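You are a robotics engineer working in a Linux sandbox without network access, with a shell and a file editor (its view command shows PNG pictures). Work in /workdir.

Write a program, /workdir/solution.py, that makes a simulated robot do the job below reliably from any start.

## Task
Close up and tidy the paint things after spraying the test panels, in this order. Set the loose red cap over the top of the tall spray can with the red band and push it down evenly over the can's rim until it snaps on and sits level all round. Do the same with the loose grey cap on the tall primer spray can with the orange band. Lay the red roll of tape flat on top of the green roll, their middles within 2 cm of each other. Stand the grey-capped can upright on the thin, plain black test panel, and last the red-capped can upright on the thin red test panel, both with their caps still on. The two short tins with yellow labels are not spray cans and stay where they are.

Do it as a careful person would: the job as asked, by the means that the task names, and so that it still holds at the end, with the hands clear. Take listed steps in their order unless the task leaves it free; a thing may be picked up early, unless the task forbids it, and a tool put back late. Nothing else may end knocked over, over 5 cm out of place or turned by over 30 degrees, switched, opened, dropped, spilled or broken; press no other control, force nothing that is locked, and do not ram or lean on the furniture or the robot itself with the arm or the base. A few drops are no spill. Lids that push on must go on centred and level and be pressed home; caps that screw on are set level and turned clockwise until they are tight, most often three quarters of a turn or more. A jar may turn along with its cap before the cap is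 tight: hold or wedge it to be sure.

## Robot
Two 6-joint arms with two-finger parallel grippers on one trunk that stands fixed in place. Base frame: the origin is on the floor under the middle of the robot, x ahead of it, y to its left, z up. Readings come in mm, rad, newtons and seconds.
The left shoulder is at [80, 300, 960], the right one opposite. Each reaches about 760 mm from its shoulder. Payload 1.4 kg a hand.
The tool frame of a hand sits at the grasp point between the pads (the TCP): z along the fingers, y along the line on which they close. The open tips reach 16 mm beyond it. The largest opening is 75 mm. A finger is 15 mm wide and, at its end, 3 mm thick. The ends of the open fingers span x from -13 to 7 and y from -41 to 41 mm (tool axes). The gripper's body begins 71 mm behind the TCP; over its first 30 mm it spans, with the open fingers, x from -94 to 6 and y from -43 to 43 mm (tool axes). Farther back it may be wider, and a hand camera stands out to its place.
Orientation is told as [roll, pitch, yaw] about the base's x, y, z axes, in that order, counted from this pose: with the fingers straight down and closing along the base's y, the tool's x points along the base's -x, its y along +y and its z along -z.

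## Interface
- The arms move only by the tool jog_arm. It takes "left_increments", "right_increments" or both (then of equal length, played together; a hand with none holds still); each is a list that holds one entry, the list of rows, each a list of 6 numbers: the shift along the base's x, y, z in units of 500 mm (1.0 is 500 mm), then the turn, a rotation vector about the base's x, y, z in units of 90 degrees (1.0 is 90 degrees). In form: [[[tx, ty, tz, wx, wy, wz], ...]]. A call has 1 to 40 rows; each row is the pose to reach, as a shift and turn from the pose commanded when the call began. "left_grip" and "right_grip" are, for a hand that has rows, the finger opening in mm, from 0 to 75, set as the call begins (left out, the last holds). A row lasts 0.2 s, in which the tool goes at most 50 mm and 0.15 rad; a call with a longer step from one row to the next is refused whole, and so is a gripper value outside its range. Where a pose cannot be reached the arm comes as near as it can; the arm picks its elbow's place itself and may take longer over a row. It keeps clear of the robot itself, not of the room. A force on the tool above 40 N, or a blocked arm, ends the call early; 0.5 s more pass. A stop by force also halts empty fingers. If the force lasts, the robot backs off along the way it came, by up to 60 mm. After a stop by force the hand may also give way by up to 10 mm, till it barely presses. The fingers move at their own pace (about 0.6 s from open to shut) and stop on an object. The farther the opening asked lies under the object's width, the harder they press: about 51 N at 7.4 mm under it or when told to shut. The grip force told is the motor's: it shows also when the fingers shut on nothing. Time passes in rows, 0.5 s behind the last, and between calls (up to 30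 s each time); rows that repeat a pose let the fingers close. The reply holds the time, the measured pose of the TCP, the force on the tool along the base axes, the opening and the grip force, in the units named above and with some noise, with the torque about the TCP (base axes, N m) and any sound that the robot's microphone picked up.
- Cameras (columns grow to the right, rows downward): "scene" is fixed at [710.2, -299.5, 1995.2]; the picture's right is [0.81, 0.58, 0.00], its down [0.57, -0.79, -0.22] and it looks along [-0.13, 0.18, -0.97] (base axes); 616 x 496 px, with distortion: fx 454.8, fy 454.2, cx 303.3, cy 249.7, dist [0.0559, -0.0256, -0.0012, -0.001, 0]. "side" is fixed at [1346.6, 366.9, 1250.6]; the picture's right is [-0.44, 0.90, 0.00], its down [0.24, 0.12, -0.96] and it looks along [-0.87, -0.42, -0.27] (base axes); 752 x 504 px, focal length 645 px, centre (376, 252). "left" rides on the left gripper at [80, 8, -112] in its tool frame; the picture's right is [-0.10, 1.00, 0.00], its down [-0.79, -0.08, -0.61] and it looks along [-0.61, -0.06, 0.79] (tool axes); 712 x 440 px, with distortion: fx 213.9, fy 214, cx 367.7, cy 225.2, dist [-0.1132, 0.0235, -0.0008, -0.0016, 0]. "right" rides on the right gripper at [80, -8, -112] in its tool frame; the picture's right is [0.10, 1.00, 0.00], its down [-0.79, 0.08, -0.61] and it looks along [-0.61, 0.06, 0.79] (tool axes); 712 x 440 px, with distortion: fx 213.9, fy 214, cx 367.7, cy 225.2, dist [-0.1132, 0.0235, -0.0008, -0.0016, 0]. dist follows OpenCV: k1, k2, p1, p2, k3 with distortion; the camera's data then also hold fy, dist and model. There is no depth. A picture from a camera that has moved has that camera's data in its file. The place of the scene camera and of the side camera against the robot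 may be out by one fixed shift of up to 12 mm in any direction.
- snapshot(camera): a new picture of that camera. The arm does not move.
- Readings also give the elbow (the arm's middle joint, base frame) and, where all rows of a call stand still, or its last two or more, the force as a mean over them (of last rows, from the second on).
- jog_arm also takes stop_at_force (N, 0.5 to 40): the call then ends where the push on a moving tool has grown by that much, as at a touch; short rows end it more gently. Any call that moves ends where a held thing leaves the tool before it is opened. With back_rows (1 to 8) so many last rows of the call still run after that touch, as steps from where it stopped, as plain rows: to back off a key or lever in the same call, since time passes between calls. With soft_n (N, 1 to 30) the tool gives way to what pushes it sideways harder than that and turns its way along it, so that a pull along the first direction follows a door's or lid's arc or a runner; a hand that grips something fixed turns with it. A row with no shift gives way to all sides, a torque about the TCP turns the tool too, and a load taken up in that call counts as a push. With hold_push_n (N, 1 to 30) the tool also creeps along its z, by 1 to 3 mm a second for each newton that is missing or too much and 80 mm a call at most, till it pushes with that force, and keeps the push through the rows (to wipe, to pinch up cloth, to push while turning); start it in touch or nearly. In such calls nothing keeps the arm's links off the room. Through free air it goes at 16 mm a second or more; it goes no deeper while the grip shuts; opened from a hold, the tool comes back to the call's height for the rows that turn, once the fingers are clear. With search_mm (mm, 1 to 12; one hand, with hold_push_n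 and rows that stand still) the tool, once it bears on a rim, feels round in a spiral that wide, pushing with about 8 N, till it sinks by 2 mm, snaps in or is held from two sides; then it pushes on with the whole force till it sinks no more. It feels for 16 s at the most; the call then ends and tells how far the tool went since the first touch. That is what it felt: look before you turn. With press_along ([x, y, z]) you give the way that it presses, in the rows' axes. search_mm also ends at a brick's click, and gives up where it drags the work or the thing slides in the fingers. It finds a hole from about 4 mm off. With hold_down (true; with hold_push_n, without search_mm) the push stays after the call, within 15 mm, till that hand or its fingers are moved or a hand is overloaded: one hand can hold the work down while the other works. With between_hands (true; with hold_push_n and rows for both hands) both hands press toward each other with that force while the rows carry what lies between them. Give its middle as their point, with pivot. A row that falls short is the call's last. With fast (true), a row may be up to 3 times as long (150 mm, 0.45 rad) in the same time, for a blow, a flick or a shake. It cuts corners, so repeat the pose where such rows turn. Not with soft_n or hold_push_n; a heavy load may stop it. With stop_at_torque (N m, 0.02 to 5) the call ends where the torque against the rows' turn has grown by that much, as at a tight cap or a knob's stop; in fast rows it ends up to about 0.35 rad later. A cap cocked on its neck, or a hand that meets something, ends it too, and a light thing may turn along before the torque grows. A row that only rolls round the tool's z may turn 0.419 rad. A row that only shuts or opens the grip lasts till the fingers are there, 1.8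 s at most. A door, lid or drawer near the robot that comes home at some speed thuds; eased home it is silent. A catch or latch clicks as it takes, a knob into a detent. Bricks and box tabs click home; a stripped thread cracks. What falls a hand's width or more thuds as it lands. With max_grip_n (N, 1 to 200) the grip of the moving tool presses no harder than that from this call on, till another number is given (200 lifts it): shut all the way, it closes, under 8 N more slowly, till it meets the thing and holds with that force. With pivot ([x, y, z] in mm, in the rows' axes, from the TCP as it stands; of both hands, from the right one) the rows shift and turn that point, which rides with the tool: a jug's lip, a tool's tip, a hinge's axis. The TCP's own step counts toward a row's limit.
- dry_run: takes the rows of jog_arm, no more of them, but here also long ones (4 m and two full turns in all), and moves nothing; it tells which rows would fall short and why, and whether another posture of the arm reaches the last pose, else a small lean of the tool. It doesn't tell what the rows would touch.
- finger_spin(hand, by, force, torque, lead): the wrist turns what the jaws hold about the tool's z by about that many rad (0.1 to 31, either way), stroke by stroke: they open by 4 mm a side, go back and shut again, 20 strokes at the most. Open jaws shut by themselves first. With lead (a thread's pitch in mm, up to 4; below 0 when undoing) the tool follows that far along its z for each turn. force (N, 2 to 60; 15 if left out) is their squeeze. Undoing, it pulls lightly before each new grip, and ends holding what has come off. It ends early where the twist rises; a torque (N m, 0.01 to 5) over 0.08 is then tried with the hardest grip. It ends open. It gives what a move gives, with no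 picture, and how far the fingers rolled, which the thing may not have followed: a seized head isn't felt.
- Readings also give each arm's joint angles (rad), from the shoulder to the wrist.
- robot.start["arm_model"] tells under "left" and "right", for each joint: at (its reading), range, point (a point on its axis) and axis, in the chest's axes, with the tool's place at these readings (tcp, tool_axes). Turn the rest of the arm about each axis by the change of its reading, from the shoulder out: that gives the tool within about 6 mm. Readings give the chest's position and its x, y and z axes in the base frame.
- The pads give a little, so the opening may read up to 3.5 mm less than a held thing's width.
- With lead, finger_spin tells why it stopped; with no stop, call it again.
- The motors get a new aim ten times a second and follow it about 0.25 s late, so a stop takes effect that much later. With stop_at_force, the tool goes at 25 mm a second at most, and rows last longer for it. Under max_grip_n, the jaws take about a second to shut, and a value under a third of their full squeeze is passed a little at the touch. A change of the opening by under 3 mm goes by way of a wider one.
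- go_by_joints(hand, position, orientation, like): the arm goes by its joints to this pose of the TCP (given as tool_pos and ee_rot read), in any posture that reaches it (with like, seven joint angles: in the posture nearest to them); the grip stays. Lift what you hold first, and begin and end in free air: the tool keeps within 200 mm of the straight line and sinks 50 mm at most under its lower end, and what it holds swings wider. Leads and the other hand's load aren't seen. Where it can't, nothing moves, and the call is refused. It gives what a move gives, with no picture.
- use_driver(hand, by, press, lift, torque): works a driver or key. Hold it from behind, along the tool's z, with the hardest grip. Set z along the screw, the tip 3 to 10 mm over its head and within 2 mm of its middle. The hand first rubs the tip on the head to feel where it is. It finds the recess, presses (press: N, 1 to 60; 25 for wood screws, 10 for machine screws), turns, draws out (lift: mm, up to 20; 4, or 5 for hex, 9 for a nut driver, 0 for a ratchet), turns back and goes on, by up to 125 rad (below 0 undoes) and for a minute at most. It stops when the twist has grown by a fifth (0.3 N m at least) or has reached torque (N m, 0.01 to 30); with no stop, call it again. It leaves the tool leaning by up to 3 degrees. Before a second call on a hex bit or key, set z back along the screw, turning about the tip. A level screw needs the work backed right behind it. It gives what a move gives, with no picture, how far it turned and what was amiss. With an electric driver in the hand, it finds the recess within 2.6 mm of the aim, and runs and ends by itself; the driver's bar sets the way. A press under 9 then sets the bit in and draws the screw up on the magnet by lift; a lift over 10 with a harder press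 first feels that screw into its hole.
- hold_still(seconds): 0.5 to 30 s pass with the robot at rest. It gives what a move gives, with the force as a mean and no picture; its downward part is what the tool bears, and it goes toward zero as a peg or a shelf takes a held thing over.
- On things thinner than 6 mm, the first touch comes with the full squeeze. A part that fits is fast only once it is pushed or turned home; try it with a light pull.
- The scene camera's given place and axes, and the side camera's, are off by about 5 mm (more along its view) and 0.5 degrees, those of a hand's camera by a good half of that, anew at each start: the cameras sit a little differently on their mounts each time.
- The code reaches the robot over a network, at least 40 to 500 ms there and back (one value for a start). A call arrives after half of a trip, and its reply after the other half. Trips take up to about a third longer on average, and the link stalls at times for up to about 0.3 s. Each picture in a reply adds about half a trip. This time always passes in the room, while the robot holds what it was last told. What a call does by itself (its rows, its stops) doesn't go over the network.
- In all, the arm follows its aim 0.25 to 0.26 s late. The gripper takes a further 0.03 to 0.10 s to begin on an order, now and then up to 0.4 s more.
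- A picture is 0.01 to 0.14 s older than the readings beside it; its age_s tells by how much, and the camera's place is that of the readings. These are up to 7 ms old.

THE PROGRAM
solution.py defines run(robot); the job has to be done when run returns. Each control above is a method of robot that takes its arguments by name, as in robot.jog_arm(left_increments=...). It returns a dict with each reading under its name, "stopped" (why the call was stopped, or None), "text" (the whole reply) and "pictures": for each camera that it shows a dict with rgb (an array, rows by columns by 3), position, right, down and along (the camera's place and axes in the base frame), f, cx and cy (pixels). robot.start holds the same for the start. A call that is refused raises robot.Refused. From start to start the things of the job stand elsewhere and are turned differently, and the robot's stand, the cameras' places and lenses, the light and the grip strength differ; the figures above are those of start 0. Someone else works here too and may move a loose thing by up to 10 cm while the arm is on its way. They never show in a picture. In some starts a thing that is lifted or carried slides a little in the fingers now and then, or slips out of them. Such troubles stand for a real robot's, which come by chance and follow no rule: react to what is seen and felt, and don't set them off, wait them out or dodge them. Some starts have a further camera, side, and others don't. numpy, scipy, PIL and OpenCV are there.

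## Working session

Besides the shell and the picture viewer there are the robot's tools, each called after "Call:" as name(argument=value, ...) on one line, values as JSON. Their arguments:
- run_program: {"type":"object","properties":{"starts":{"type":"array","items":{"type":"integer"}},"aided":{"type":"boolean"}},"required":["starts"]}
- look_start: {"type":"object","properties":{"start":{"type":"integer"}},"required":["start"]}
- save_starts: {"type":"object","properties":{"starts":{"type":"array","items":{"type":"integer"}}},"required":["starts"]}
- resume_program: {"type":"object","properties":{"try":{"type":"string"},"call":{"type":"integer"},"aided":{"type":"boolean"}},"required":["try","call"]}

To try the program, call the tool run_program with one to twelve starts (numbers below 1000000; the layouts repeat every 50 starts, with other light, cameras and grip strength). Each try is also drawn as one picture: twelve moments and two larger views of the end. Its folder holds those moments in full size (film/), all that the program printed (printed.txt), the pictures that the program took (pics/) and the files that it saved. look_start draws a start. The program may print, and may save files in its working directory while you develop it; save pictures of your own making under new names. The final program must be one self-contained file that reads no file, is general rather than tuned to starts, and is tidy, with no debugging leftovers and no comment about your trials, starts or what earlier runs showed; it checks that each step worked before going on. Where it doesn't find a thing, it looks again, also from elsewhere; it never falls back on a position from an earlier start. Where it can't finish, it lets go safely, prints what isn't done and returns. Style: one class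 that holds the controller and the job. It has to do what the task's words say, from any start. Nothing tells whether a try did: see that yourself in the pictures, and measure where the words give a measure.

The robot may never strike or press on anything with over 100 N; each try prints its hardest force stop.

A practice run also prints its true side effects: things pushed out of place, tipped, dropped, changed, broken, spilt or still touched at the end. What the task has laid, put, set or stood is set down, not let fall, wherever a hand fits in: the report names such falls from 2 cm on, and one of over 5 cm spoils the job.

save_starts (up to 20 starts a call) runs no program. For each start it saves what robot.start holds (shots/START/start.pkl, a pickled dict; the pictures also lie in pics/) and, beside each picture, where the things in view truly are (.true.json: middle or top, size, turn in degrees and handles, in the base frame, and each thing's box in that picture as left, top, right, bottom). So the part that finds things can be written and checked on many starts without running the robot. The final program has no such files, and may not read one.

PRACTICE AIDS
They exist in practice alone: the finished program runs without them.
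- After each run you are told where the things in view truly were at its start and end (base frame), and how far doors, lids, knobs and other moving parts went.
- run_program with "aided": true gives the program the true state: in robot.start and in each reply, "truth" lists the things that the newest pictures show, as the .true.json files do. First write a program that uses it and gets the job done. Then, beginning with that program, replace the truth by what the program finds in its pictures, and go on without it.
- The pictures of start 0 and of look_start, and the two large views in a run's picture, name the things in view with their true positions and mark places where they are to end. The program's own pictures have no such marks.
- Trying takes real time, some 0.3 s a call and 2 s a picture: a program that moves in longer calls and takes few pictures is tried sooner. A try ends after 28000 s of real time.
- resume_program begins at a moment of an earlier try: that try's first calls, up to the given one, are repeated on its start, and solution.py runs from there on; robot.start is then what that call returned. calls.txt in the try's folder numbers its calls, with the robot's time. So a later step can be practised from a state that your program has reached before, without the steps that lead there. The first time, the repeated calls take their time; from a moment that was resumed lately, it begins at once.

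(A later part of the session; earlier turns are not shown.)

Call:
run_program(starts=[28,36,21,78,67,87,66,84,64,79,53,68], aided=true)

```text
start 28: the program ran to its end; ended at 587 s after 208 calls; force stops 0; side effects: none; picture: runs/034_start28/film.png
truly, at the start (base frame, mm): spray can middle [626.0, 13.0, 939.0], turned 143.0 degrees; spray can middle [571.0, -92.0, 939.0], turned 74.0 degrees; insulating tape middle [521.0, -518.0, 859.0], turned 21.0 degrees; insulating tape middle [511.0, -291.0, 859.0], turned 73.0 degrees; paint test panel middle [653.0, -415.0, 852.0], turned 41.0 degrees; paint test panel middle [549.0, 303.0, 852.0], turned 10.0 degrees; small wax polish tin middle [620.0, -220.0, 886.0], turned -90.0 degrees; small wax polish tin middle [620.0, 200.0, 886.0], turned -90.0 degrees; lid middle [620.0, -220.0, 948.0], turned -90.0 degrees; lid middle [620.0, 200.0, 948.0], turned -90.0 degrees; calibration tile middle [720.0, 390.0, 854.0], turned -88.0 degrees; read button middle [735.0, 492.0, 919.0], slid to -0.0 (shut 0.0, open 3.0); gloss meter middle [735.0, 520.0, 883.0], turned -90.0 degrees; orange polishing pad middle [826.0, -346.0, 969.0], turned -90.0 degrees; yellow backing plate middle [826.0, -346.0, 985.0], turned to 0.0 degrees (shut 0.0, open 360.0)
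truly, at the end (base frame, mm): spray can middle [549.0, 302.0, 944.0], turned 170.0 degrees; spray can middle [655.0, -414.0, 944.0], turned 41.0 degrees; insulating tape middle [508.0, -290.0, 878.0], turned 48.0 degrees; insulating tape middle [511.0, -291.0, 859.0], turned 73.0 degrees; paint test panel middle [653.0, -415.0, 852.0], turned 41.0 degrees; paint test panel middle [549.0, 303.0, 852.0], turned 10.0 degrees; lid middle [549.0, 302.0, 1028.0], turned -79.0 degrees; small wax polish tin middle [620.0, 200.0, 886.0], turned -90.0 degrees; small wax polish tin middle [620.0, -220.0, 886.0], turned -90.0 degrees; lid middle [655.0, -414.0, 1028.0], turned -110.0 degrees
truly, parts that move: read button slides from 0 (shut) to 3 (open) mm: -0 at the start, -0 to -0 on the way, -0 at the end; yellow backing plate turns from 0 (shut) to 360 (open) degrees: 0 at the start, 0 to 0 on the way, 0 at the end; clear button slides from 0 (shut) to 3 (open) mm: -0 at the start, -0 to -0 on the way, -0 at the end; emergency stop slides from 0 (shut) to 6 (open) mm: 0 at the start, 0 to 0 on the way, 0 at the end
473 Setback: the red can has slid down in the fingers.
584 Both cans are capped and on their panels; the tapes are stacked.

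start 36: the program ran to its end; ended at 473 s after 176 calls; force stops 0; side effects: none; picture: runs/034_start36/film.png
truly, at the start (base frame, mm): spray can middle [652.0, 54.0, 939.0], turned 54.0 degrees; spray can middle [638.0, -134.0, 939.0], turned 5.0 degrees; insulating tape middle [544.0, -349.0, 859.0], turned -94.0 degrees; insulating tape middle [496.0, -195.0, 859.0], turned -7.0 degrees; paint test panel middle [705.0, -447.0, 852.0], turned 159.0 degrees; paint test panel middle [586.0, 306.0, 852.0], turned 170.0 degrees; small wax polish tin middle [670.0, -220.0, 886.0], turned -90.0 degrees; small wax polish tin middle [670.0, 200.0, 886.0], turned -90.0 degrees; lid middle [670.0, -220.0, 948.0], turned -90.0 degrees; lid middle [670.0, 200.0, 948.0], turned -90.0 degrees; calibration tile middle [770.0, 390.0, 854.0], turned -88.0 degrees; read button middle [785.0, 492.0, 919.0], slid to -0.0 (shut 0.0, open 3.0); gloss meter middle [785.0, 520.0, 883.0], turned -90.0 degrees
truly, at the end (base frame, mm): spray can middle [585.0, 306.0, 944.0], turned 79.0 degrees; spray can middle [704.0, -447.0, 944.0], turned 8.0 degrees; insulating tape middle [495.0, -195.0, 878.0], turned -74.0 degrees; insulating tape middle [496.0, -195.0, 859.0], turned -7.0 degrees; paint test panel middle [705.0, -447.0, 852.0], turned 159.0 degrees; paint test panel middle [586.0, 306.0, 852.0], turned 170.0 degrees; lid middle [585.0, 306.0, 1028.0], turned -79.0 degrees; small wax polish tin middle [670.0, -220.0, 886.0], turned -90.0 degrees; small wax polish tin middle [670.0, 200.0, 886.0], turned -90.0 degrees; lid middle [704.0, -447.0, 1028.0], turned -101.0 degrees
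truly, parts that move: read button slides from 0 (shut) to 3 (open) mm: -0 at the start, -0 to -0 on the way, -0 at the end; clear button slides from 0 (shut) to 3 (open) mm: -0 at the start, -0 to -0 on the way, -0 at the end; yellow backing plate turns from 0 (shut) to 360 (open) degrees: 0 at the start, 0 to 0 on the way, 0 at the end; speed dial turns from 0 (shut) to 100 (open) degrees: 50 at the start, 50 to 50 on the way, 50 at the end
471 Both cans are capped and on their panels; the tapes are stacked.

start 21: the program ran to its end; ended at 453 s after 173 calls; force stops 0; side effects: none; picture: runs/034_start21/film.png
truly, at the start (base frame, mm): spray can middle [583.0, 155.0, 939.0], turned -39.0 degrees; spray can middle [593.0, 10.0, 939.0], turned 29.0 degrees; insulating tape middle [456.0, -377.0, 859.0], turned -114.0 degrees; insulating tape middle [483.0, -151.0, 859.0], turned 43.0 degrees; paint test panel middle [638.0, -334.0, 852.0], turned 121.0 degrees; paint test panel middle [524.0, 438.0, 852.0], turned -113.0 degrees; small wax polish tin middle [620.0, 250.0, 886.0], turned -90.0 degrees; lid middle [620.0, 250.0, 948.0], turned -90.0 degrees; small wax polish tin middle [620.0, -170.0, 886.0], turned -90.0 degrees; lid middle [620.0, -170.0, 948.0], turned -90.0 degrees; calibration tile middle [720.0, 440.0, 854.0], turned -88.0 degrees; read button middle [735.0, 542.0, 919.0], slid to -0.0 (shut 0.0, open 3.0); gloss meter middle [735.0, 570.0, 883.0], turned -90.0 degrees; orange polishing pad middle [826.0, -296.0, 969.0], turned -90.0 degrees; yellow backing plate middle [826.0, -296.0, 985.0], turned to 0.0 degrees (shut 0.0, open 360.0)
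truly, at the end (base frame, mm): spray can middle [525.0, 438.0, 944.0], turned -7.0 degrees; spray can middle [638.0, -334.0, 944.0], turned -5.0 degrees; insulating tape middle [481.0, -150.0, 878.0], turned -84.0 degrees; insulating tape middle [483.0, -151.0, 859.0], turned 43.0 degrees; paint test panel middle [638.0, -334.0, 852.0], turned 121.0 degrees; paint test panel middle [524.0, 438.0, 852.0], turned -113.0 degrees; lid middle [525.0, 438.0, 1028.0], turned -37.0 degrees; lid middle [638.0, -334.0, 1028.0], turned -106.0 degrees; small wax polish tin middle [620.0, 250.0, 886.0], turned -90.0 degrees; small wax polish tin middle [620.0, -170.0, 886.0], turned -90.0 degrees
truly, parts that move: read button slides from 0 (shut) to 3 (open) mm: -0 at the start, -0 to -0 on the way, -0 at the end; yellow backing plate turns from 0 (shut) to 360 (open) degrees: 0 at the start, 0 to 0 on the way, 0 at the end; clear button slides from 0 (shut) to 3 (open) mm: -0 at the start, -0 to -0 on the way, -0 at the end; emergency stop slides from 0 (shut) to 6 (open) mm: 0 at the start, 0 to 0 on the way, 0 at the end; lamp test button slides from 0 (shut) to 3 (open) mm: -0 at the start, -0 to -0 on the way, -0 at the end
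451 Both cans are capped and on their panels; the tapes are stacked.

start 78: the program ran to its end; ended at 516 s after 178 calls; force stops 0; side effects: none; picture: runs/034_start78/film.png
truly, at the start (base frame, mm): spray can middle [626.0, 13.0, 939.0], turned 143.0 degrees; spray can middle [571.0, -92.0, 939.0], turned 74.0 degrees; insulating tape middle [521.0, -518.0, 859.0], turned 21.0 degrees; insulating tape middle [511.0, -291.0, 859.0], turned 73.0 degrees; paint test panel middle [653.0, -415.0, 852.0], turned 41.0 degrees; paint test panel middle [549.0, 303.0, 852.0], turned 10.0 degrees; small wax polish tin middle [620.0, -220.0, 886.0], turned -90.0 degrees; small wax polish tin middle [620.0, 200.0, 886.0], turned -90.0 degrees; lid middle [620.0, -220.0, 948.0], turned -90.0 degrees; lid middle [620.0, 200.0, 948.0], turned -90.0 degrees; calibration tile middle [720.0, 390.0, 854.0], turned -88.0 degrees; read button middle [735.0, 492.0, 919.0], slid to -0.0 (shut 0.0, open 3.0); gloss meter middle [735.0, 520.0, 883.0], turned -90.0 degrees; orange polishing pad middle [826.0, -346.0, 969.0], turned -90.0 degrees; yellow backing plate middle [826.0, -346.0, 985.0], turned to 0.0 degrees (shut 0.0, open 360.0)
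truly, at the end (base frame, mm): spray can middle [553.0, 303.0, 944.0], turned 171.0 degrees; spray can middle [655.0, -414.0, 944.0], turned 41.0 degrees; insulating tape middle [509.0, -291.0, 878.0], turned 47.0 degrees; insulating tape middle [511.0, -291.0, 859.0], turned 73.0 degrees; paint test panel middle [653.0, -415.0, 852.0], turned 41.0 degrees; paint test panel middle [549.0, 303.0, 852.0], turned 10.0 degrees; lid middle [553.0, 303.0, 1028.0], turned -79.0 degrees; small wax polish tin middle [620.0, 200.0, 886.0], turned -90.0 degrees; small wax polish tin middle [620.0, -220.0, 886.0], turned -90.0 degrees; lid middle [656.0, -414.0, 1028.0], turned -110.0 degrees
truly, parts that move: read button slides from 0 (shut) to 3 (open) mm: -0 at the start, -0 to -0 on the way, -0 at the end; yellow backing plate turns from 0 (shut) to 360 (open) degrees: 0 at the start, 0 to 0 on the way, 0 at the end; clear button slides from 0 (shut) to 3 (open) mm: -0 at the start, -0 to -0 on the way, -0 at the end; speed dial turns from 0 (shut) to 100 (open) degrees: 50 at the start, 50 to 50 on the way, 50 at the end; emergency stop slides from 0 (shut) to 6 (open) mm: 0 at the start, 0 to 0 on the way, 0 at the end
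513 Both cans are capped and on their panels; the tapes are stacked.

start 67: the program ran to its end; ended at 517 s after 190 calls; force stops 0; side effects: none; picture: runs/034_start67/film.png
truly, at the start (base frame, mm): spray can middle [625.0, 20.0, 939.0], turned -161.0 degrees; spray can middle [603.0, -114.0, 939.0], turned 173.0 degrees; insulating tape middle [548.0, -505.0, 859.0], turned 92.0 degrees; insulating tape middle [586.0, -227.0, 859.0], turned 90.0 degrees; paint test panel middle [687.0, -346.0, 852.0], turned -94.0 degrees; paint test panel middle [659.0, 441.0, 852.0], turned 115.0 degrees; small wax polish tin middle [670.0, -220.0, 886.0], turned -90.0 degrees; small wax polish tin middle [670.0, 200.0, 886.0], turned -90.0 degrees; lid middle [670.0, -220.0, 948.0], turned -90.0 degrees; lid middle [670.0, 200.0, 948.0], turned -90.0 degrees; calibration tile middle [770.0, 390.0, 854.0], turned -88.0 degrees; read button middle [785.0, 492.0, 919.0], slid to -0.0 (shut 0.0, open 3.0); gloss meter middle [785.0, 520.0, 883.0], turned -90.0 degrees
truly, at the end (base frame, mm): spray can middle [662.0, 442.0, 944.0], turned -122.0 degrees; spray can middle [689.0, -347.0, 944.0], turned 149.0 degrees; insulating tape middle [584.0, -228.0, 878.0], turned 123.0 degrees; insulating tape middle [586.0, -227.0, 859.0], turned 90.0 degrees; paint test panel middle [687.0, -346.0, 852.0], turned -94.0 degrees; paint test panel middle [659.0, 441.0, 852.0], turned 115.0 degrees; lid middle [689.0, -347.0, 1028.0], turned -111.0 degrees; lid middle [662.0, 442.0, 1028.0], turned -67.0 degrees; small wax polish tin middle [670.0, 200.0, 886.0], turned -90.0 degrees; small wax polish tin middle [670.0, -220.0, 886.0], turned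 -90.0 degrees
truly, parts that move: read button slides from 0 (shut) to 3 (open) mm: -0 at the start, -0 to -0 on the way, -0 at the end; clear button slides from 0 (shut) to 3 (open) mm: -0 at the start, -0 to -0 on the way, -0 at the end; emergency stop slides from 0 (shut) to 6 (open) mm: 0 at the start, 0 to 0 on the way, 0 at the end; yellow backing plate turns from 0 (shut) to 360 (open) degrees: 0 at the start, 0 to 0 on the way, 0 at the end; speed dial turns from 0 (shut) to 100 (open) degrees: 50 at the start, 50 to 50 on the way, 50 at the end; lamp test button slides from 0 (shut) to 3 (open) mm: -0 at the start, -0 to -0 on the way, -0 at the end
265 Setback: the grey can has slid down in the fingers.
515 Both cans are capped and on their panels; the tapes are stacked.

start 87: the program ran to its end; ended at 420 s after 173 calls; force stops 0; side effects: none; picture: runs/034_start87/film.png
truly, at the start (base frame, mm): spray can middle [587.0, 91.0, 939.0], turned -113.0 degrees; spray can middle [590.0, -24.0, 939.0], turned -40.0 degrees; insulating tape middle [482.0, -371.0, 859.0], turned 143.0 degrees; insulating tape middle [458.0, -176.0, 859.0], turned -166.0 degrees; paint test panel middle [625.0, -237.0, 852.0], turned -79.0 degrees; paint test panel middle [611.0, 408.0, 852.0], turned -29.0 degrees; small wax polish tin middle [620.0, 300.0, 886.0], turned -90.0 degrees; lid middle [620.0, 300.0, 948.0], turned -90.0 degrees; small wax polish tin middle [620.0, -120.0, 886.0], turned -90.0 degrees; lid middle [620.0, -120.0, 948.0], turned -90.0 degrees; calibration tile middle [720.0, 490.0, 854.0], turned -88.0 degrees; orange polishing pad middle [826.0, -246.0, 969.0], turned -90.0 degrees; yellow backing plate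 middle [826.0, -246.0, 985.0], turned to 0.0 degrees (shut 0.0, open 360.0); read button middle [735.0, 592.0, 919.0], slid to -0.0 (shut 0.0, open 3.0)
truly, at the end (base frame, mm): spray can middle [613.0, 408.0, 944.0], turned -80.0 degrees; spray can middle [625.0, -238.0, 944.0], turned -53.0 degrees; insulating tape middle [453.0, -176.0, 878.0], turned 170.0 degrees; insulating tape middle [458.0, -176.0, 859.0], turned -166.0 degrees; paint test panel middle [625.0, -237.0, 852.0], turned -79.0 degrees; paint test panel middle [611.0, 408.0, 852.0], turned -29.0 degrees; lid middle [625.0, -238.0, 1028.0], turned -110.0 degrees; lid middle [613.0, 408.0, 1028.0], turned -79.0 degrees; small wax polish tin middle [620.0, 300.0, 886.0], turned -90.0 degrees; small wax polish tin middle [620.0, -120.0, 886.0], turned -90.0 degrees
truly, parts that move: yellow backing plate turns from 0 (shut) to 360 (open) degrees: 0 at the start, 0 to 0 on the way, 0 at the end; read button slides from 0 (shut) to 3 (open) mm: -0 at the start, -0 to -0 on the way, -0 at the end; clear button slides from 0 (shut) to 3 (open) mm: -0 at the start, -0 to -0 on the way, -0 at the end; emergency stop slides from 0 (shut) to 6 (open) mm: 0 at the start, 0 to 0 on the way, 0 at the end; speed dial turns from 0 (shut) to 100 (open) degrees: 50 at the start, 50 to 50 on the way, 50 at the end
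419 Both cans are capped and on their panels; the tapes are stacked.

start 66: the program ran to its end; ended at 484 s after 180 calls; force stops 0; side effects: none; picture: runs/034_start66/film.png
truly, at the start (base frame, mm): spray can middle [658.0, 56.0, 939.0], turned -79.0 degrees; spray can middle [646.0, -83.0, 939.0], turned 136.0 degrees; insulating tape middle [533.0, -364.0, 859.0], turned 64.0 degrees; insulating tape middle [561.0, -196.0, 859.0], turned -139.0 degrees; paint test panel middle [665.0, -419.0, 852.0], turned -78.0 degrees; paint test panel middle [654.0, 300.0, 852.0], turned -170.0 degrees; small wax polish tin middle [670.0, -220.0, 886.0], turned -90.0 degrees; small wax polish tin middle [670.0, 200.0, 886.0], turned -90.0 degrees; lid middle [670.0, -220.0, 948.0], turned -90.0 degrees; lid middle [670.0, 200.0, 948.0], turned -90.0 degrees; calibration tile middle [770.0, 390.0, 854.0], turned -88.0 degrees; read button middle [785.0, 492.0, 919.0], slid to -0.0 (shut 0.0, open 3.0); gloss meter middle [785.0, 520.0, 883.0], turned -90.0 degrees
truly, at the end (base frame, mm): spray can middle [656.0, 300.0, 944.0], turned -57.0 degrees; spray can middle [665.0, -420.0, 944.0], turned 112.0 degrees; insulating tape middle [557.0, -196.0, 878.0], turned 84.0 degrees; insulating tape middle [561.0, -196.0, 859.0], turned -139.0 degrees; paint test panel middle [665.0, -419.0, 852.0], turned -78.0 degrees; paint test panel middle [654.0, 300.0, 852.0], turned -170.0 degrees; lid middle [656.0, 300.0, 1028.0], turned -81.0 degrees; lid middle [665.0, -420.0, 1028.0], turned -102.0 degrees; small wax polish tin middle [670.0, -220.0, 886.0], turned -90.0 degrees; small wax polish tin middle [670.0, 200.0, 886.0], turned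 -90.0 degrees
truly, parts that move: read button slides from 0 (shut) to 3 (open) mm: -0 at the start, -0 to -0 on the way, -0 at the end; clear button slides from 0 (shut) to 3 (open) mm: -0 at the start, -0 to -0 on the way, -0 at the end; yellow backing plate turns from 0 (shut) to 360 (open) degrees: 0 at the start, 0 to 0 on the way, 0 at the end; speed dial turns from 0 (shut) to 100 (open) degrees: 50 at the start, 50 to 50 on the way, 50 at the end; emergency stop slides from 0 (shut) to 6 (open) mm: 0 at the start, 0 to 0 on the way, 0 at the end
482 Both cans are capped and on their panels; the tapes are stacked.

start 84: the program ran to its end; ended at 436 s after 177 calls; force stops 0; side effects: none; picture: runs/034_start84/film.png
truly, at the start (base frame, mm): spray can middle [586.0, 111.0, 939.0], turned 93.0 degrees; spray can middle [644.0, -8.0, 939.0], turned 79.0 degrees; insulating tape middle [443.0, -438.0, 859.0], turned 91.0 degrees; insulating tape middle [486.0, -254.0, 859.0], turned -55.0 degrees; paint test panel middle [630.0, -459.0, 852.0], turned -96.0 degrees; paint test panel middle [518.0, 359.0, 852.0], turned -163.0 degrees; small wax polish tin middle [620.0, -220.0, 886.0], turned -90.0 degrees; small wax polish tin middle [620.0, 200.0, 886.0], turned -90.0 degrees; lid middle [620.0, -220.0, 948.0], turned -90.0 degrees; lid middle [620.0, 200.0, 948.0], turned -90.0 degrees; calibration tile middle [720.0, 390.0, 854.0], turned -88.0 degrees; read button middle [735.0, 492.0, 919.0], slid to -0.0 (shut 0.0, open 3.0); gloss meter middle [735.0, 520.0, 883.0], turned -90.0 degrees; orange polishing pad middle [826.0, -346.0, 969.0], turned -90.0 degrees; yellow backing plate middle [826.0, -346.0, 985.0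], turned to 0.0 degrees (shut 0.0, open 360.0)
truly, at the end (base frame, mm): spray can middle [519.0, 358.0, 944.0], turned 120.0 degrees; spray can middle [631.0, -460.0, 944.0], turned 36.0 degrees; insulating tape middle [482.0, -254.0, 878.0], turned 117.0 degrees; insulating tape middle [486.0, -254.0, 859.0], turned -55.0 degrees; paint test panel middle [630.0, -459.0, 852.0], turned -96.0 degrees; paint test panel middle [518.0, 359.0, 852.0], turned -163.0 degrees; lid middle [519.0, 358.0, 1028.0], turned -30.0 degrees; small wax polish tin middle [620.0, -220.0, 886.0], turned -90.0 degrees; small wax polish tin middle [620.0, 200.0, 886.0], turned -90.0 degrees; lid middle [631.0, -460.0, 1028.0], turned -114.0 degrees
truly, parts that move: read button slides from 0 (shut) to 3 (open) mm: -0 at the start, -0 to -0 on the way, -0 at the end; yellow backing plate turns from 0 (shut) to 360 (open) degrees: 0 at the start, 0 to 0 on the way, 0 at the end
435 Both cans are capped and on their panels; the tapes are stacked.

start 64: the program ran to its end; ended at 442 s after 178 calls; force stops 0; side effects: none; picture: runs/034_start64/film.png
truly, at the start (base frame, mm): spray can middle [594.0, 54.0, 939.0], turned -154.0 degrees; spray can middle [517.0, -84.0, 939.0], turned 67.0 degrees; insulating tape middle [471.0, -398.0, 859.0], turned -174.0 degrees; insulating tape middle [490.0, -235.0, 859.0], turned 22.0 degrees; paint test panel middle [632.0, -282.0, 852.0], turned -96.0 degrees; paint test panel middle [585.0, 409.0, 852.0], turned 102.0 degrees; small wax polish tin middle [620.0, 250.0, 886.0], turned -90.0 degrees; lid middle [620.0, 250.0, 948.0], turned -90.0 degrees; small wax polish tin middle [620.0, -170.0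, 886.0], turned -90.0 degrees; lid middle [620.0, -170.0, 948.0], turned -90.0 degrees; calibration tile middle [720.0, 440.0, 854.0], turned -88.0 degrees; read button middle [735.0, 542.0, 919.0], slid to -0.0 (shut 0.0, open 3.0); gloss meter middle [735.0, 570.0, 883.0], turned -90.0 degrees; orange polishing pad middle [826.0, -296.0, 969.0], turned -90.0 degrees; yellow backing plate middle [826.0, -296.0, 985.0], turned to 0.0 degrees (shut 0.0, open 360.0)
truly, at the end (base frame, mm): spray can middle [587.0, 409.0, 944.0], turned -118.0 degrees; spray can middle [631.0, -281.0, 944.0], turned 60.0 degrees; insulating tape middle [487.0, -234.0, 878.0], turned -152.0 degrees; insulating tape middle [490.0, -235.0, 859.0], turned 22.0 degrees; paint test panel middle [632.0, -282.0, 852.0], turned -96.0 degrees; paint test panel middle [585.0, 409.0, 852.0], turned 102.0 degrees; lid middle [587.0, 409.0, 1028.0], turned -72.0 degrees; lid middle [631.0, -281.0, 1028.0], turned -101.0 degrees; small wax polish tin middle [620.0, 250.0, 886.0], turned -90.0 degrees; small wax polish tin middle [620.0, -170.0, 886.0], turned -90.0 degrees
truly, parts that move: read button slides from 0 (shut) to 3 (open) mm: -0 at the start, -0 to -0 on the way, -0 at the end; yellow backing plate turns from 0 (shut) to 360 (open) degrees: 0 at the start, 0 to 0 on the way, 0 at the end; clear button slides from 0 (shut) to 3 (open) mm: -0 at the start, -0 to -0 on the way, -0 at the end; speed dial turns from 0 (shut) to 100 (open) degrees: 50 at the start, 50 to 50 on the way, 50 at the end; emergency stop slides from 0 (shut) to 6 (open) mm: 0 at the start, 0 to 0 on the way, 0 at the end
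440 Both cans are capped and on their panels; the tapes are stacked.

start 79: the program ran to its end; ended at 485 s after 179 calls; force stops 0; side effects: none; picture: runs/034_start79/film.png
truly, at the start (base frame, mm): spray can middle [693.0, -29.0, 939.0], turned 47.0 degrees; spray can middle [718.0, -167.0, 939.0], turned -4.0 degrees; insulating tape middle [582.0, -520.0, 859.0], turned -21.0 degrees; insulating tape middle [519.0, -292.0, 859.0], turned -162.0 degrees; paint test panel middle [680.0, -381.0, 852.0], turned -65.0 degrees; paint test panel middle [660.0, 400.0, 852.0], turned 90.0 degrees; small wax polish tin middle [670.0, -270.0, 886.0], turned -90.0 degrees; lid middle [670.0, -270.0, 948.0], turned -90.0 degrees; small wax polish tin middle [670.0, 150.0, 886.0], turned -90.0 degrees; lid middle [670.0, 150.0, 948.0], turned -90.0 degrees; calibration tile middle [770.0, 340.0, 854.0], turned -88.0 degrees; read button middle [785.0, 442.0, 919.0], slid to -0.0 (shut 0.0, open 3.0); gloss meter middle [785.0, 470.0, 883.0], turned -90.0 degrees
truly, at the end (base frame, mm): spray can middle [662.0, 399.0, 944.0], turned 87.0 degrees; spray can middle [681.0, -385.0, 944.0], turned -23.0 degrees; insulating tape middle [517.0, -292.0, 878.0], turned 3.0 degrees; insulating tape middle [519.0, -292.0, 859.0], turned -162.0 degrees; paint test panel middle [680.0, -381.0, 852.0], turned -65.0 degrees; paint test panel middle [660.0, 400.0, 852.0], turned 90.0 degrees; lid middle [662.0, 399.0, 1028.0], turned -64.0 degrees; lid middle [681.0, -385.0, 1028.0], turned -107.0 degrees; small wax polish tin middle [670.0, -270.0, 886.0], turned -90.0 degrees; small wax polish tin middle [670.0, 150.0, 886.0], turned -90.0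 degrees
truly, parts that move: read button slides from 0 (shut) to 3 (open) mm: -0 at the start, -0 to -0 on the way, -0 at the end; clear button slides from 0 (shut) to 3 (open) mm: -0 at the start, -0 to -0 on the way, -0 at the end; yellow backing plate turns from 0 (shut) to 360 (open) degrees: 0 at the start, 0 to 0 on the way, 0 at the end; lamp test button slides from 0 (shut) to 3 (open) mm: -0 at the start, -0 to -0 on the way, -0 at the end; zero button slides from 0 (shut) to 3 (open) mm: -0 at the start, -0 to -0 on the way, -0 at the end
483 Both cans are capped and on their panels; the tapes are stacked.

start 53: the program ran to its end; ended at 456 s after 185 calls; force stops 0; side effects: none; picture: runs/034_start53/film.png
truly, at the start (base frame, mm): spray can middle [541.0, 83.0, 939.0], turned -179.0 degrees; spray can middle [520.0, -32.0, 939.0], turned -118.0 degrees; insulating tape middle [470.0, -483.0, 859.0], turned 45.0 degrees; insulating tape middle [479.0, -354.0, 859.0], turned -51.0 degrees; paint test panel middle [605.0, -341.0, 852.0], turned -12.0 degrees; paint test panel middle [529.0, 462.0, 852.0], turned 6.0 degrees; small wax polish tin middle [570.0, -220.0, 886.0], turned -90.0 degrees; small wax polish tin middle [570.0, 200.0, 886.0], turned -90.0 degrees; lid middle [570.0, -220.0, 948.0], turned -90.0 degrees; lid middle [570.0, 200.0, 948.0], turned -90.0 degrees; calibration tile middle [670.0, 390.0, 854.0], turned -88.0 degrees; read button middle [685.0, 492.0, 919.0], slid to -0.0 (shut 0.0, open 3.0); gloss meter middle [685.0, 520.0, 883.0], turned -90.0 degrees; orange polishing pad middle [776.0, -346.0, 969.0], turned -90.0 degrees; yellow backing plate middle [776.0, -346.0, 985.0],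 turned to 0.0 degrees (shut 0.0, open 360.0); rotary polisher middle [779.0, -339.0, 1076.0], turned -121.0 degrees
truly, at the end (base frame, mm): spray can middle [530.0, 462.0, 944.0], turned -135.0 degrees; spray can middle [604.0, -339.0, 944.0], turned -99.0 degrees; insulating tape middle [475.0, -350.0, 878.0], turned 62.0 degrees; insulating tape middle [479.0, -353.0, 859.0], turned -51.0 degrees; paint test panel middle [605.0, -341.0, 852.0], turned -12.0 degrees; paint test panel middle [529.0, 462.0, 852.0], turned 6.0 degrees; lid middle [530.0, 462.0, 1028.0], turned -59.0 degrees; lid middle [604.0, -339.0, 1028.0], turned -50.0 degrees; small wax polish tin middle [570.0, 200.0, 886.0], turned -90.0 degrees; small wax polish tin middle [570.0, -220.0, 886.0], turned -90.0 degrees; calibration tile middle [670.0, 390.0, 854.0], turned -88.0 degrees; rotary polisher middle [779.0, -339.0, 1076.0], turned -121.0 degrees; read button middle [685.0, 492.0, 919.0], slid to -0.0 (shut 0.0, open 3.0); battery pack middle [774.0, -345.0, 1172.0], turned -121.0 degrees
truly, parts that move: read button slides from 0 (shut) to 3 (open) mm: -0 at the start, -0 to -0 on the way, -0 at the end; yellow backing plate turns from 0 (shut) to 360 (open) degrees: 0 at the start, 0 to 0 on the way, 0 at the end; clear button slides from 0 (shut) to 3 (open) mm: -0 at the start, -0 to -0 on the way, -0 at the end; speed dial turns from 0 (shut) to 100 (open) degrees: 50 at the start, 50 to 50 on the way, 50 at the end; lamp test button slides from 0 (shut) to 3 (open) mm: -0 at the start, -0 to -0 on the way, -0 at the end
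455 Both cans are capped and on their panels; the tapes are stacked.

start 68: the program ran to its end; ended at 492 s after 207 calls; force stops 0; side effects: none; picture: runs/034_start68/film.png
truly, at the start (base frame, mm): spray can middle [667.0, 149.0, 939.0], turned -117.0 degrees; spray can middle [608.0, 20.0, 939.0], turned -20.0 degrees; insulating tape middle [664.0, -301.0, 859.0], turned 131.0 degrees; insulating tape middle [536.0, -342.0, 859.0], turned 72.0 degrees; paint test panel middle [689.0, -450.0, 852.0], turned 161.0 degrees; paint test panel middle [577.0, 383.0, 852.0], turned 27.0 degrees; small wax polish tin middle [670.0, 250.0, 886.0], turned -90.0 degrees; lid middle [670.0, 250.0, 948.0], turned -90.0 degrees; small wax polish tin middle [670.0, -170.0, 886.0], turned -90.0 degrees; lid middle [670.0, -170.0, 948.0], turned -90.0 degrees; calibration tile middle [770.0, 440.0, 854.0], turned -88.0 degrees
truly, at the end (base frame, mm): spray can middle [580.0, 384.0, 944.0], turned -95.0 degrees; spray can middle [692.0, -451.0, 944.0], turned -59.0 degrees; insulating tape middle [536.0, -342.0, 878.0], turned 134.0 degrees; insulating tape middle [536.0, -342.0, 859.0], turned 72.0 degrees; paint test panel middle [689.0, -450.0, 852.0], turned 161.0 degrees; paint test panel middle [577.0, 383.0, 852.0], turned 27.0 degrees; lid middle [580.0, 384.0, 1028.0], turned -69.0 degrees; small wax polish tin middle [670.0, 250.0, 886.0], turned -90.0 degrees; small wax polish tin middle [670.0, -170.0, 886.0], turned -90.0 degrees; lid middle [692.0, -451.0, 1028.0], turned -110.0 degrees
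truly, parts that move: read button slides from 0 (shut) to 3 (open) mm: -0 at the start, -0 to -0 on the way, -0 at the end; clear button slides from 0 (shut) to 3 (open) mm: -0 at the start, -0 to -0 on the way, -0 at the end; yellow backing plate turns from 0 (shut) to 360 (open) degrees: 0 at the start, 0 to 0 on the way, 0 at the end; speed dial turns from 0 (shut) to 100 (open) degrees: 50 at the start, 50 to 50 on the way, 50 at the end
261 Setback: the grey can has slid down in the fingers.
490 Both cans are capped and on their panels; the tapes are stacked.
```

```bash
cd /workdir; cat dev/lg.sh; for s in 28 67 68; do echo == $s; n=$(grep -n "slid down" runs/034_start$s/log.txt | head -1 | cut -d: -f1); sed -n "$((n-22)),$((n+3))p" runs/034_start$s/log.txt | grep -v " ok e\| -- e" | cut -c1-200; done; grep -h "END cpu" runs/034*/log.txt
```

```text
#!/bin/bash
# lg.sh rundir from to [pattern]
awk -v a=$2 -v b=$3 '$1>=a && $1<=b' runs/$1/log.txt | grep -E "${4:-move|PIC|SAY|TEXT|PUSH|JAWS|PLAN|TRAVEL|FIND|GONE|REVIEW|HELD}" | sed 's/ trim.*//; s/ dq.*//; s/  */ /g' | cut -c1-200
== 28
157   448    TEXT ['stops so far: 16']
157   448   move l 1 [623.3  10.6 944. ] miss [ 0.9 -0.1  1.9] [-0.1 -0.4  0. ]  trim [-1.6  1.4 -1.4  6.5  6.4 -2.1]
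158   450    TEXT ['stops so far: 16']
158   450 JAWS 0 64.9 [625.1  10.8 946.1]
159   452    TEXT ['stops so far: 16']
159   452   move l 1 [625.3  11.  979.1] miss [-1.   1.  -8.5] [ 0.3  0.4 -0.1] bur 1.01 trim [-2.2  0.5  7.3 -1.1 -0.7 -4.2]
160   452 PIC left tool [624.1  12.1 970.3] pitch 18.2 dq [ 0.6  0.4 -0.4  1.7  0.6 -2.7] w 64.9
160   452      HELD red can e0.74 c0.50 s0.0 h0.5 grip [5.5 0.  2.7] [-54.6   0.2 -17.4] tilt [ 0.5 -0.1] err (array([-0.1, -2.3,  4.2]), 1)
161   460    TEXT ['stops so far: 16']
161   460   move l 1 [596.2  26.4 967.3] miss [-0.1 -0.   1.9] [ 0.1  0.2 -0.1] bur 1.04 trim [-2.   0.4  5.8 -2.6 -4.6 -4.1]
162   460 PIC left tool [596.1  26.6 969.4] pitch 18.9 dq [ 0.5  0.5 -0.2  2.   0.5 -2.6] w 64.9
162   460      HELD red can e0.75 c0.50 s0.0 h0.5 grip [5.5 0.1 2.7] [-54.6   0.2 -17.4] tilt [ 1.2 -0.4] err (array([-1.2, -1.6,  1.3]), 1)
163   466    TEXT ['stops so far: 16']
164   468    TEXT ['stops so far: 16']
164   468 PUSH (0,) 0.9 [ 579.7   33.2 1011.7]
165   470    TEXT ['stops so far: 16']
165   470 JAWS 75 74.8 [ 580.3   34.5 1012.5]
166   473    TEXT ['stops so far: 16']
166   473   move l 2 [ 509.    70.8 1027.5] miss [ 1.6 -1.6 -1.7] [ 0.1 -0.   0. ]  trim [-2.3  1.5  1.8  0.2  2.  -4. ]
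166   473 SAY Setback: the red can has slid down in the fingers.
167   476    TEXT ['stops so far: 16']
168   476 PIC scene
169   476 PIC left tool [ 509.9   69.2 1025.5] pitch 10.8 dq [ 0.5  0.5 -0.2  2.   0.5 -2.6] w 74.8
== 67
 91   246   move r 1 [ 522.8 -141.3  959. ] miss [-0.3  0.2 -2.1] [-0.2  0.4  0.1]  trim [ 0.8  0.4  1.3  0.7 -5.4  0.3]
 92   246 PIC right tool [ 522.4 -141.3  957.5] pitch 18.3 dq [ 0.5  0.  -0.1 -1.5  2.5  4.2] w 74.9
 93   250   move r 1 [ 565.7 -126.   944. ] miss [0.4 0.9 0.2] [-0.1  0.2  0.1]  trim [ 0.4 -0.3  0.4  1.8 -6.4 -2.3]
 94   250 PIC right tool [ 566.  -125.3  944.3] pitch 18.1 dq [ 0.6  0.2 -0.2 -1.5  2.5  4.1] w 74.9
 95   254   move r 1 [ 598.3 -114.8  944. ] miss [0.3 0.6 0.9] [ 0.  -0.5  0. ]  trim [ 0.2 -0.7 -0.6  0.1  4.5 -2.6]
 96   256 JAWS 0 65.1 [ 598.6 -114.3  944.6]
 98   260 PUSH (0,) 1.0 [ 605.1 -112.  1007.1]
 99   262 JAWS 75 74.7 [ 605.2 -112.2 1007.2]
100   265   move r 2 [ 529.5 -138.2 1022.2] miss [ 1.8 -0.3  0.3] [ 0.1 -0.3 -0.1]  trim [-1.6  0.2  0.6  1.9  3.7 -0.5]
100   265 SAY Setback: the grey can has slid down in the fingers.
102   267 PIC scene
103   267 PIC left tool [ 347.1  261.1 1092.4] pitch 41.9 dq [ 0.1 -0.2  0.3 -5.2  0.2 -0.2] w 74.8
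104   267 PIC right tool [ 531.1 -138.3 1022.5] pitch 12.9 dq [ 0.5  0.3 -0.2 -1.7  2.5  4. ] w 74.7
== 68
104   239 PIC right tool [465.6 -69.6 987.8] pitch 17.9 dq [-1.   0.1 -0.3  1.4 -0.8  4.6] w 75.0
105   244   move r 1 [538.1 -29.1 959. ] miss [-0.2 -1.  -1.4] [-0.3  0.   0.4]  trim [ 0.3  0.5  1.9  6.5 -2.7 -2.5]
106   244 PIC right tool [537.7 -30.  957. ] pitch 18.1 dq [-1.  -0.2 -0.3  1.8 -0.6  4.3] w 75.0
107   247   move r 1 [579.3  -5.7 944. ] miss [ 1.4 -1.1  2.6] [ 0.3 -0.2 -0.4]  trim [-0.9  1.5 -0.2  1.4  1.1  4.6]
108   248   move r 1 [579.3  -5.7 944. ] miss [0.8 0.1 0.3] [0.2 0.  0.1]  trim [-1.7  1.4 -0.4 -2.8  0.7  2.5]
109   248 PIC right tool [579.5  -4.5 943.6] pitch 17.9 dq [-0.8 -0.1  0.1  1.5 -0.8  4.6] w 75.0
110   252   move r 1 [609.5  11.7 944. ] miss [-0.8 -0.7  1.4] [-0.1 -0.2 -0.3]  trim [-0.3  1.1 -1.3 -1.3  4.   5.1]
111   253 JAWS 0 65.4 [608.6  11.4 945.6]
113   257 PUSH (0,) 0.9 [ 614.4   13.8 1010.6]
114   259 JAWS 75 74.9 [ 614.4   13.8 1010.7]
115   262   move r 2 [ 544.6  -25.3 1025.7] miss [-0.1 -0.2 -1.6] [-0.1  0.3  0.1]  trim [ 0.3  0.   2.4  2.9 -7.6  0.5]
115   262 SAY Setback: the grey can has slid down in the fingers.
117   264 PIC scene
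118   264 PIC left tool [ 346.7  261.4 1091.5] pitch 41.7 dq [-0.2  0.2  0.2  0.7 -1.9  0.8] w 74.9
119   264 PIC right tool [ 544.5  -25.2 1023.3] pitch 13.6 dq [-0.8  0.   0.4  1.  -0.6  4.6] w 74.9
173   451 END cpu 254.66384989800002 pics 73
208   584 END cpu 276.688220414 pics 83
176   472 END cpu 259.488115521 pics 72
185   455 END cpu 283.11735698499996 pics 77
178   441 END cpu 267.41999188200003 pics 73
180   482 END cpu 265.90298385899996 pics 74
190   516 END cpu 266.289640048 pics 80
207   491 END cpu 276.261003572 pics 82
178   514 END cpu 276.98317296500005 pics 73
179   483 END cpu 262.17282710399996 pics 73
177   436 END cpu 277.13601169199995 pics 74
173   419 END cpu 261.322810095 pics 73
```

View /workdir/runs/034_start68/film.png

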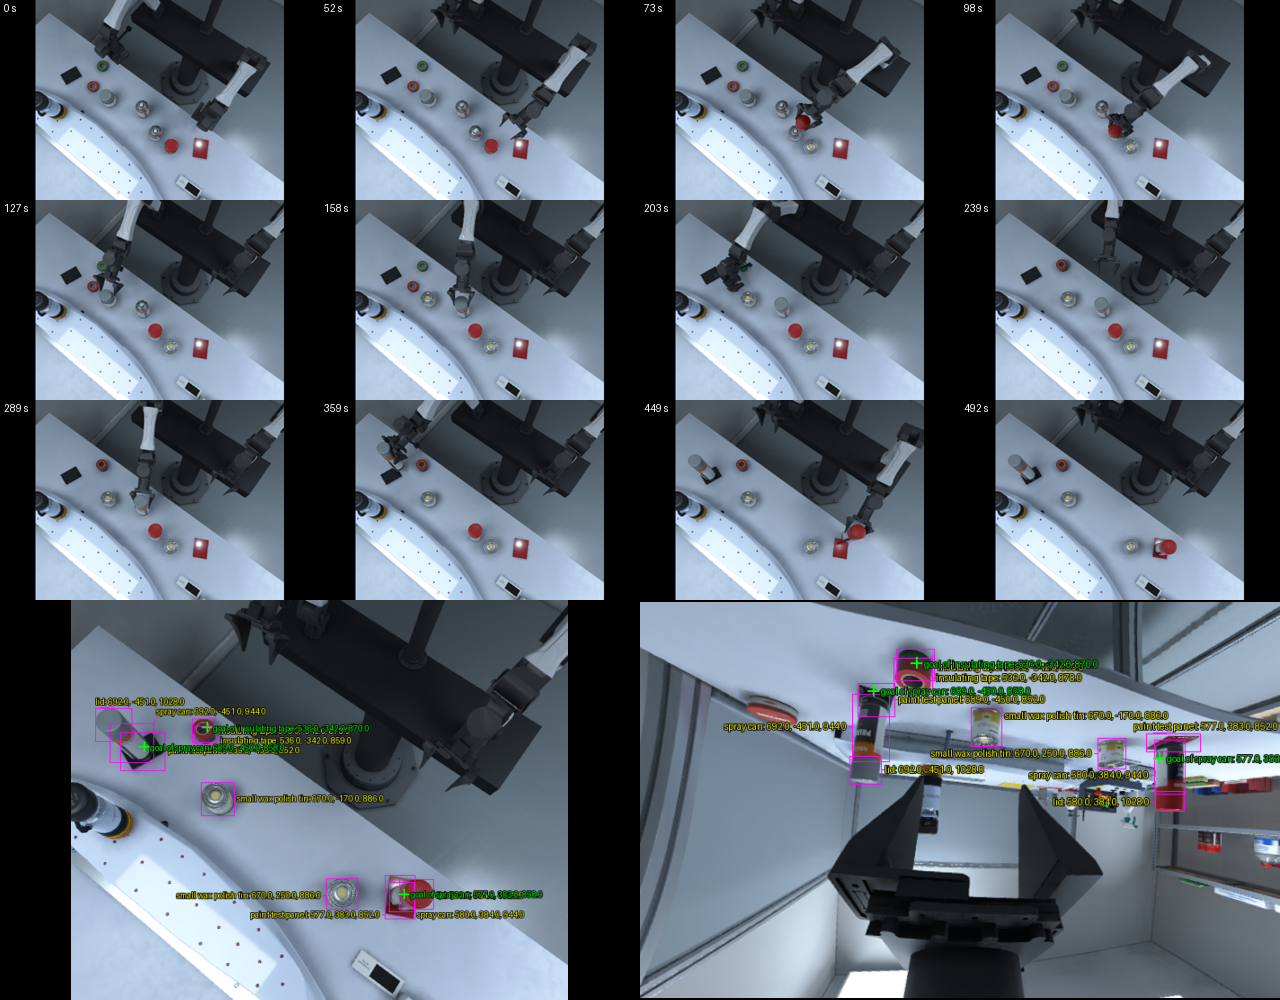

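```bash
cd /workdir; for d in runs/0{21,22,25,34}_*; do echo -n "${d#runs/}:$(grep -c 'snap' $d/log.txt)/$(grep -cE 'PUSH \((18|25)' $d/log.txt) "; done; echo; grep -h "PUSH (-2.2" runs/0{25,34}*/log.txt | awk '{print $5}' | sort -n | tr '\n' ' '; echo; grep -h "heard" runs/0{21,22,25,34}*/log.txt | sed 's/.*heard/heard/' | cut -c1-60 | sed 's/[0-9]\+/N/g'| sort | uniq -c; awk 'length>105 {print FILENAME": "FNR": "length}' src/*.py
```

```text
021_start12:2/2 021_start13:2/2 021_start14:2/2 021_start15:2/2 021_start16:2/2 021_start17:2/2 021_start18:2/2 021_start19:2/2 021_start20:2/2 021_start21:0/0 021_start3:2/2 021_start7:2/2 022_start21:2/2 022_start22:2/2 022_start23:2/2 022_start24:2/2 022_start25:2/2 022_start26:2/2 022_start27:2/2 022_start28:2/2 022_start29:2/2 022_start30:2/2 022_start31:2/2 022_start32:2/3 025_start23:2/2 025_start28:2/2 025_start29:2/2 025_start33:2/3 025_start34:2/2 025_start35:2/2 025_start36:2/3 025_start37:2/2 025_start38:2/2 025_start39:2/2 025_start72:2/2 025_start73:2/2 034_start21:2/2 034_start28:2/2 034_start36:2/2 034_start53:2/2 034_start64:2/2 034_start66:2/2 034_start67:2/2 034_start68:2/2 034_start78:2/2 034_start79:2/2 034_start84:2/2 034_start87:2/2 
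-1.7 -1.6 -1.6 -1.5 -1.5 -1.5 -1.5 -1.5 -1.4 -1.4 -1.4 -1.3 -1.3 -1.3 -1.3 -1.2 -1.2 -1.2 -1.0 -1.0 -1.0 -0.9 -0.9 -0.9 -0.9 -0.9 -0.9 -0.9 -0.9 -0.9 -0.9 -0.8 -0.8 -0.8 -0.8 -0.8 -0.8 -0.7 -0.7 -0.6 -0.6 -0.6 -0.6 -0.4 -0.4 -0.3 0.1 0.5 
     94 heard: snap']
src/a_core.py: 311: 113
src/a_core.py: 532: 119
src/b_job.py: 337: 106
src/b_job.py: 338: 107
src/c_move.py: 186: 114
src/c_move.py: 275: 109
src/c_move.py: 328: 107
```

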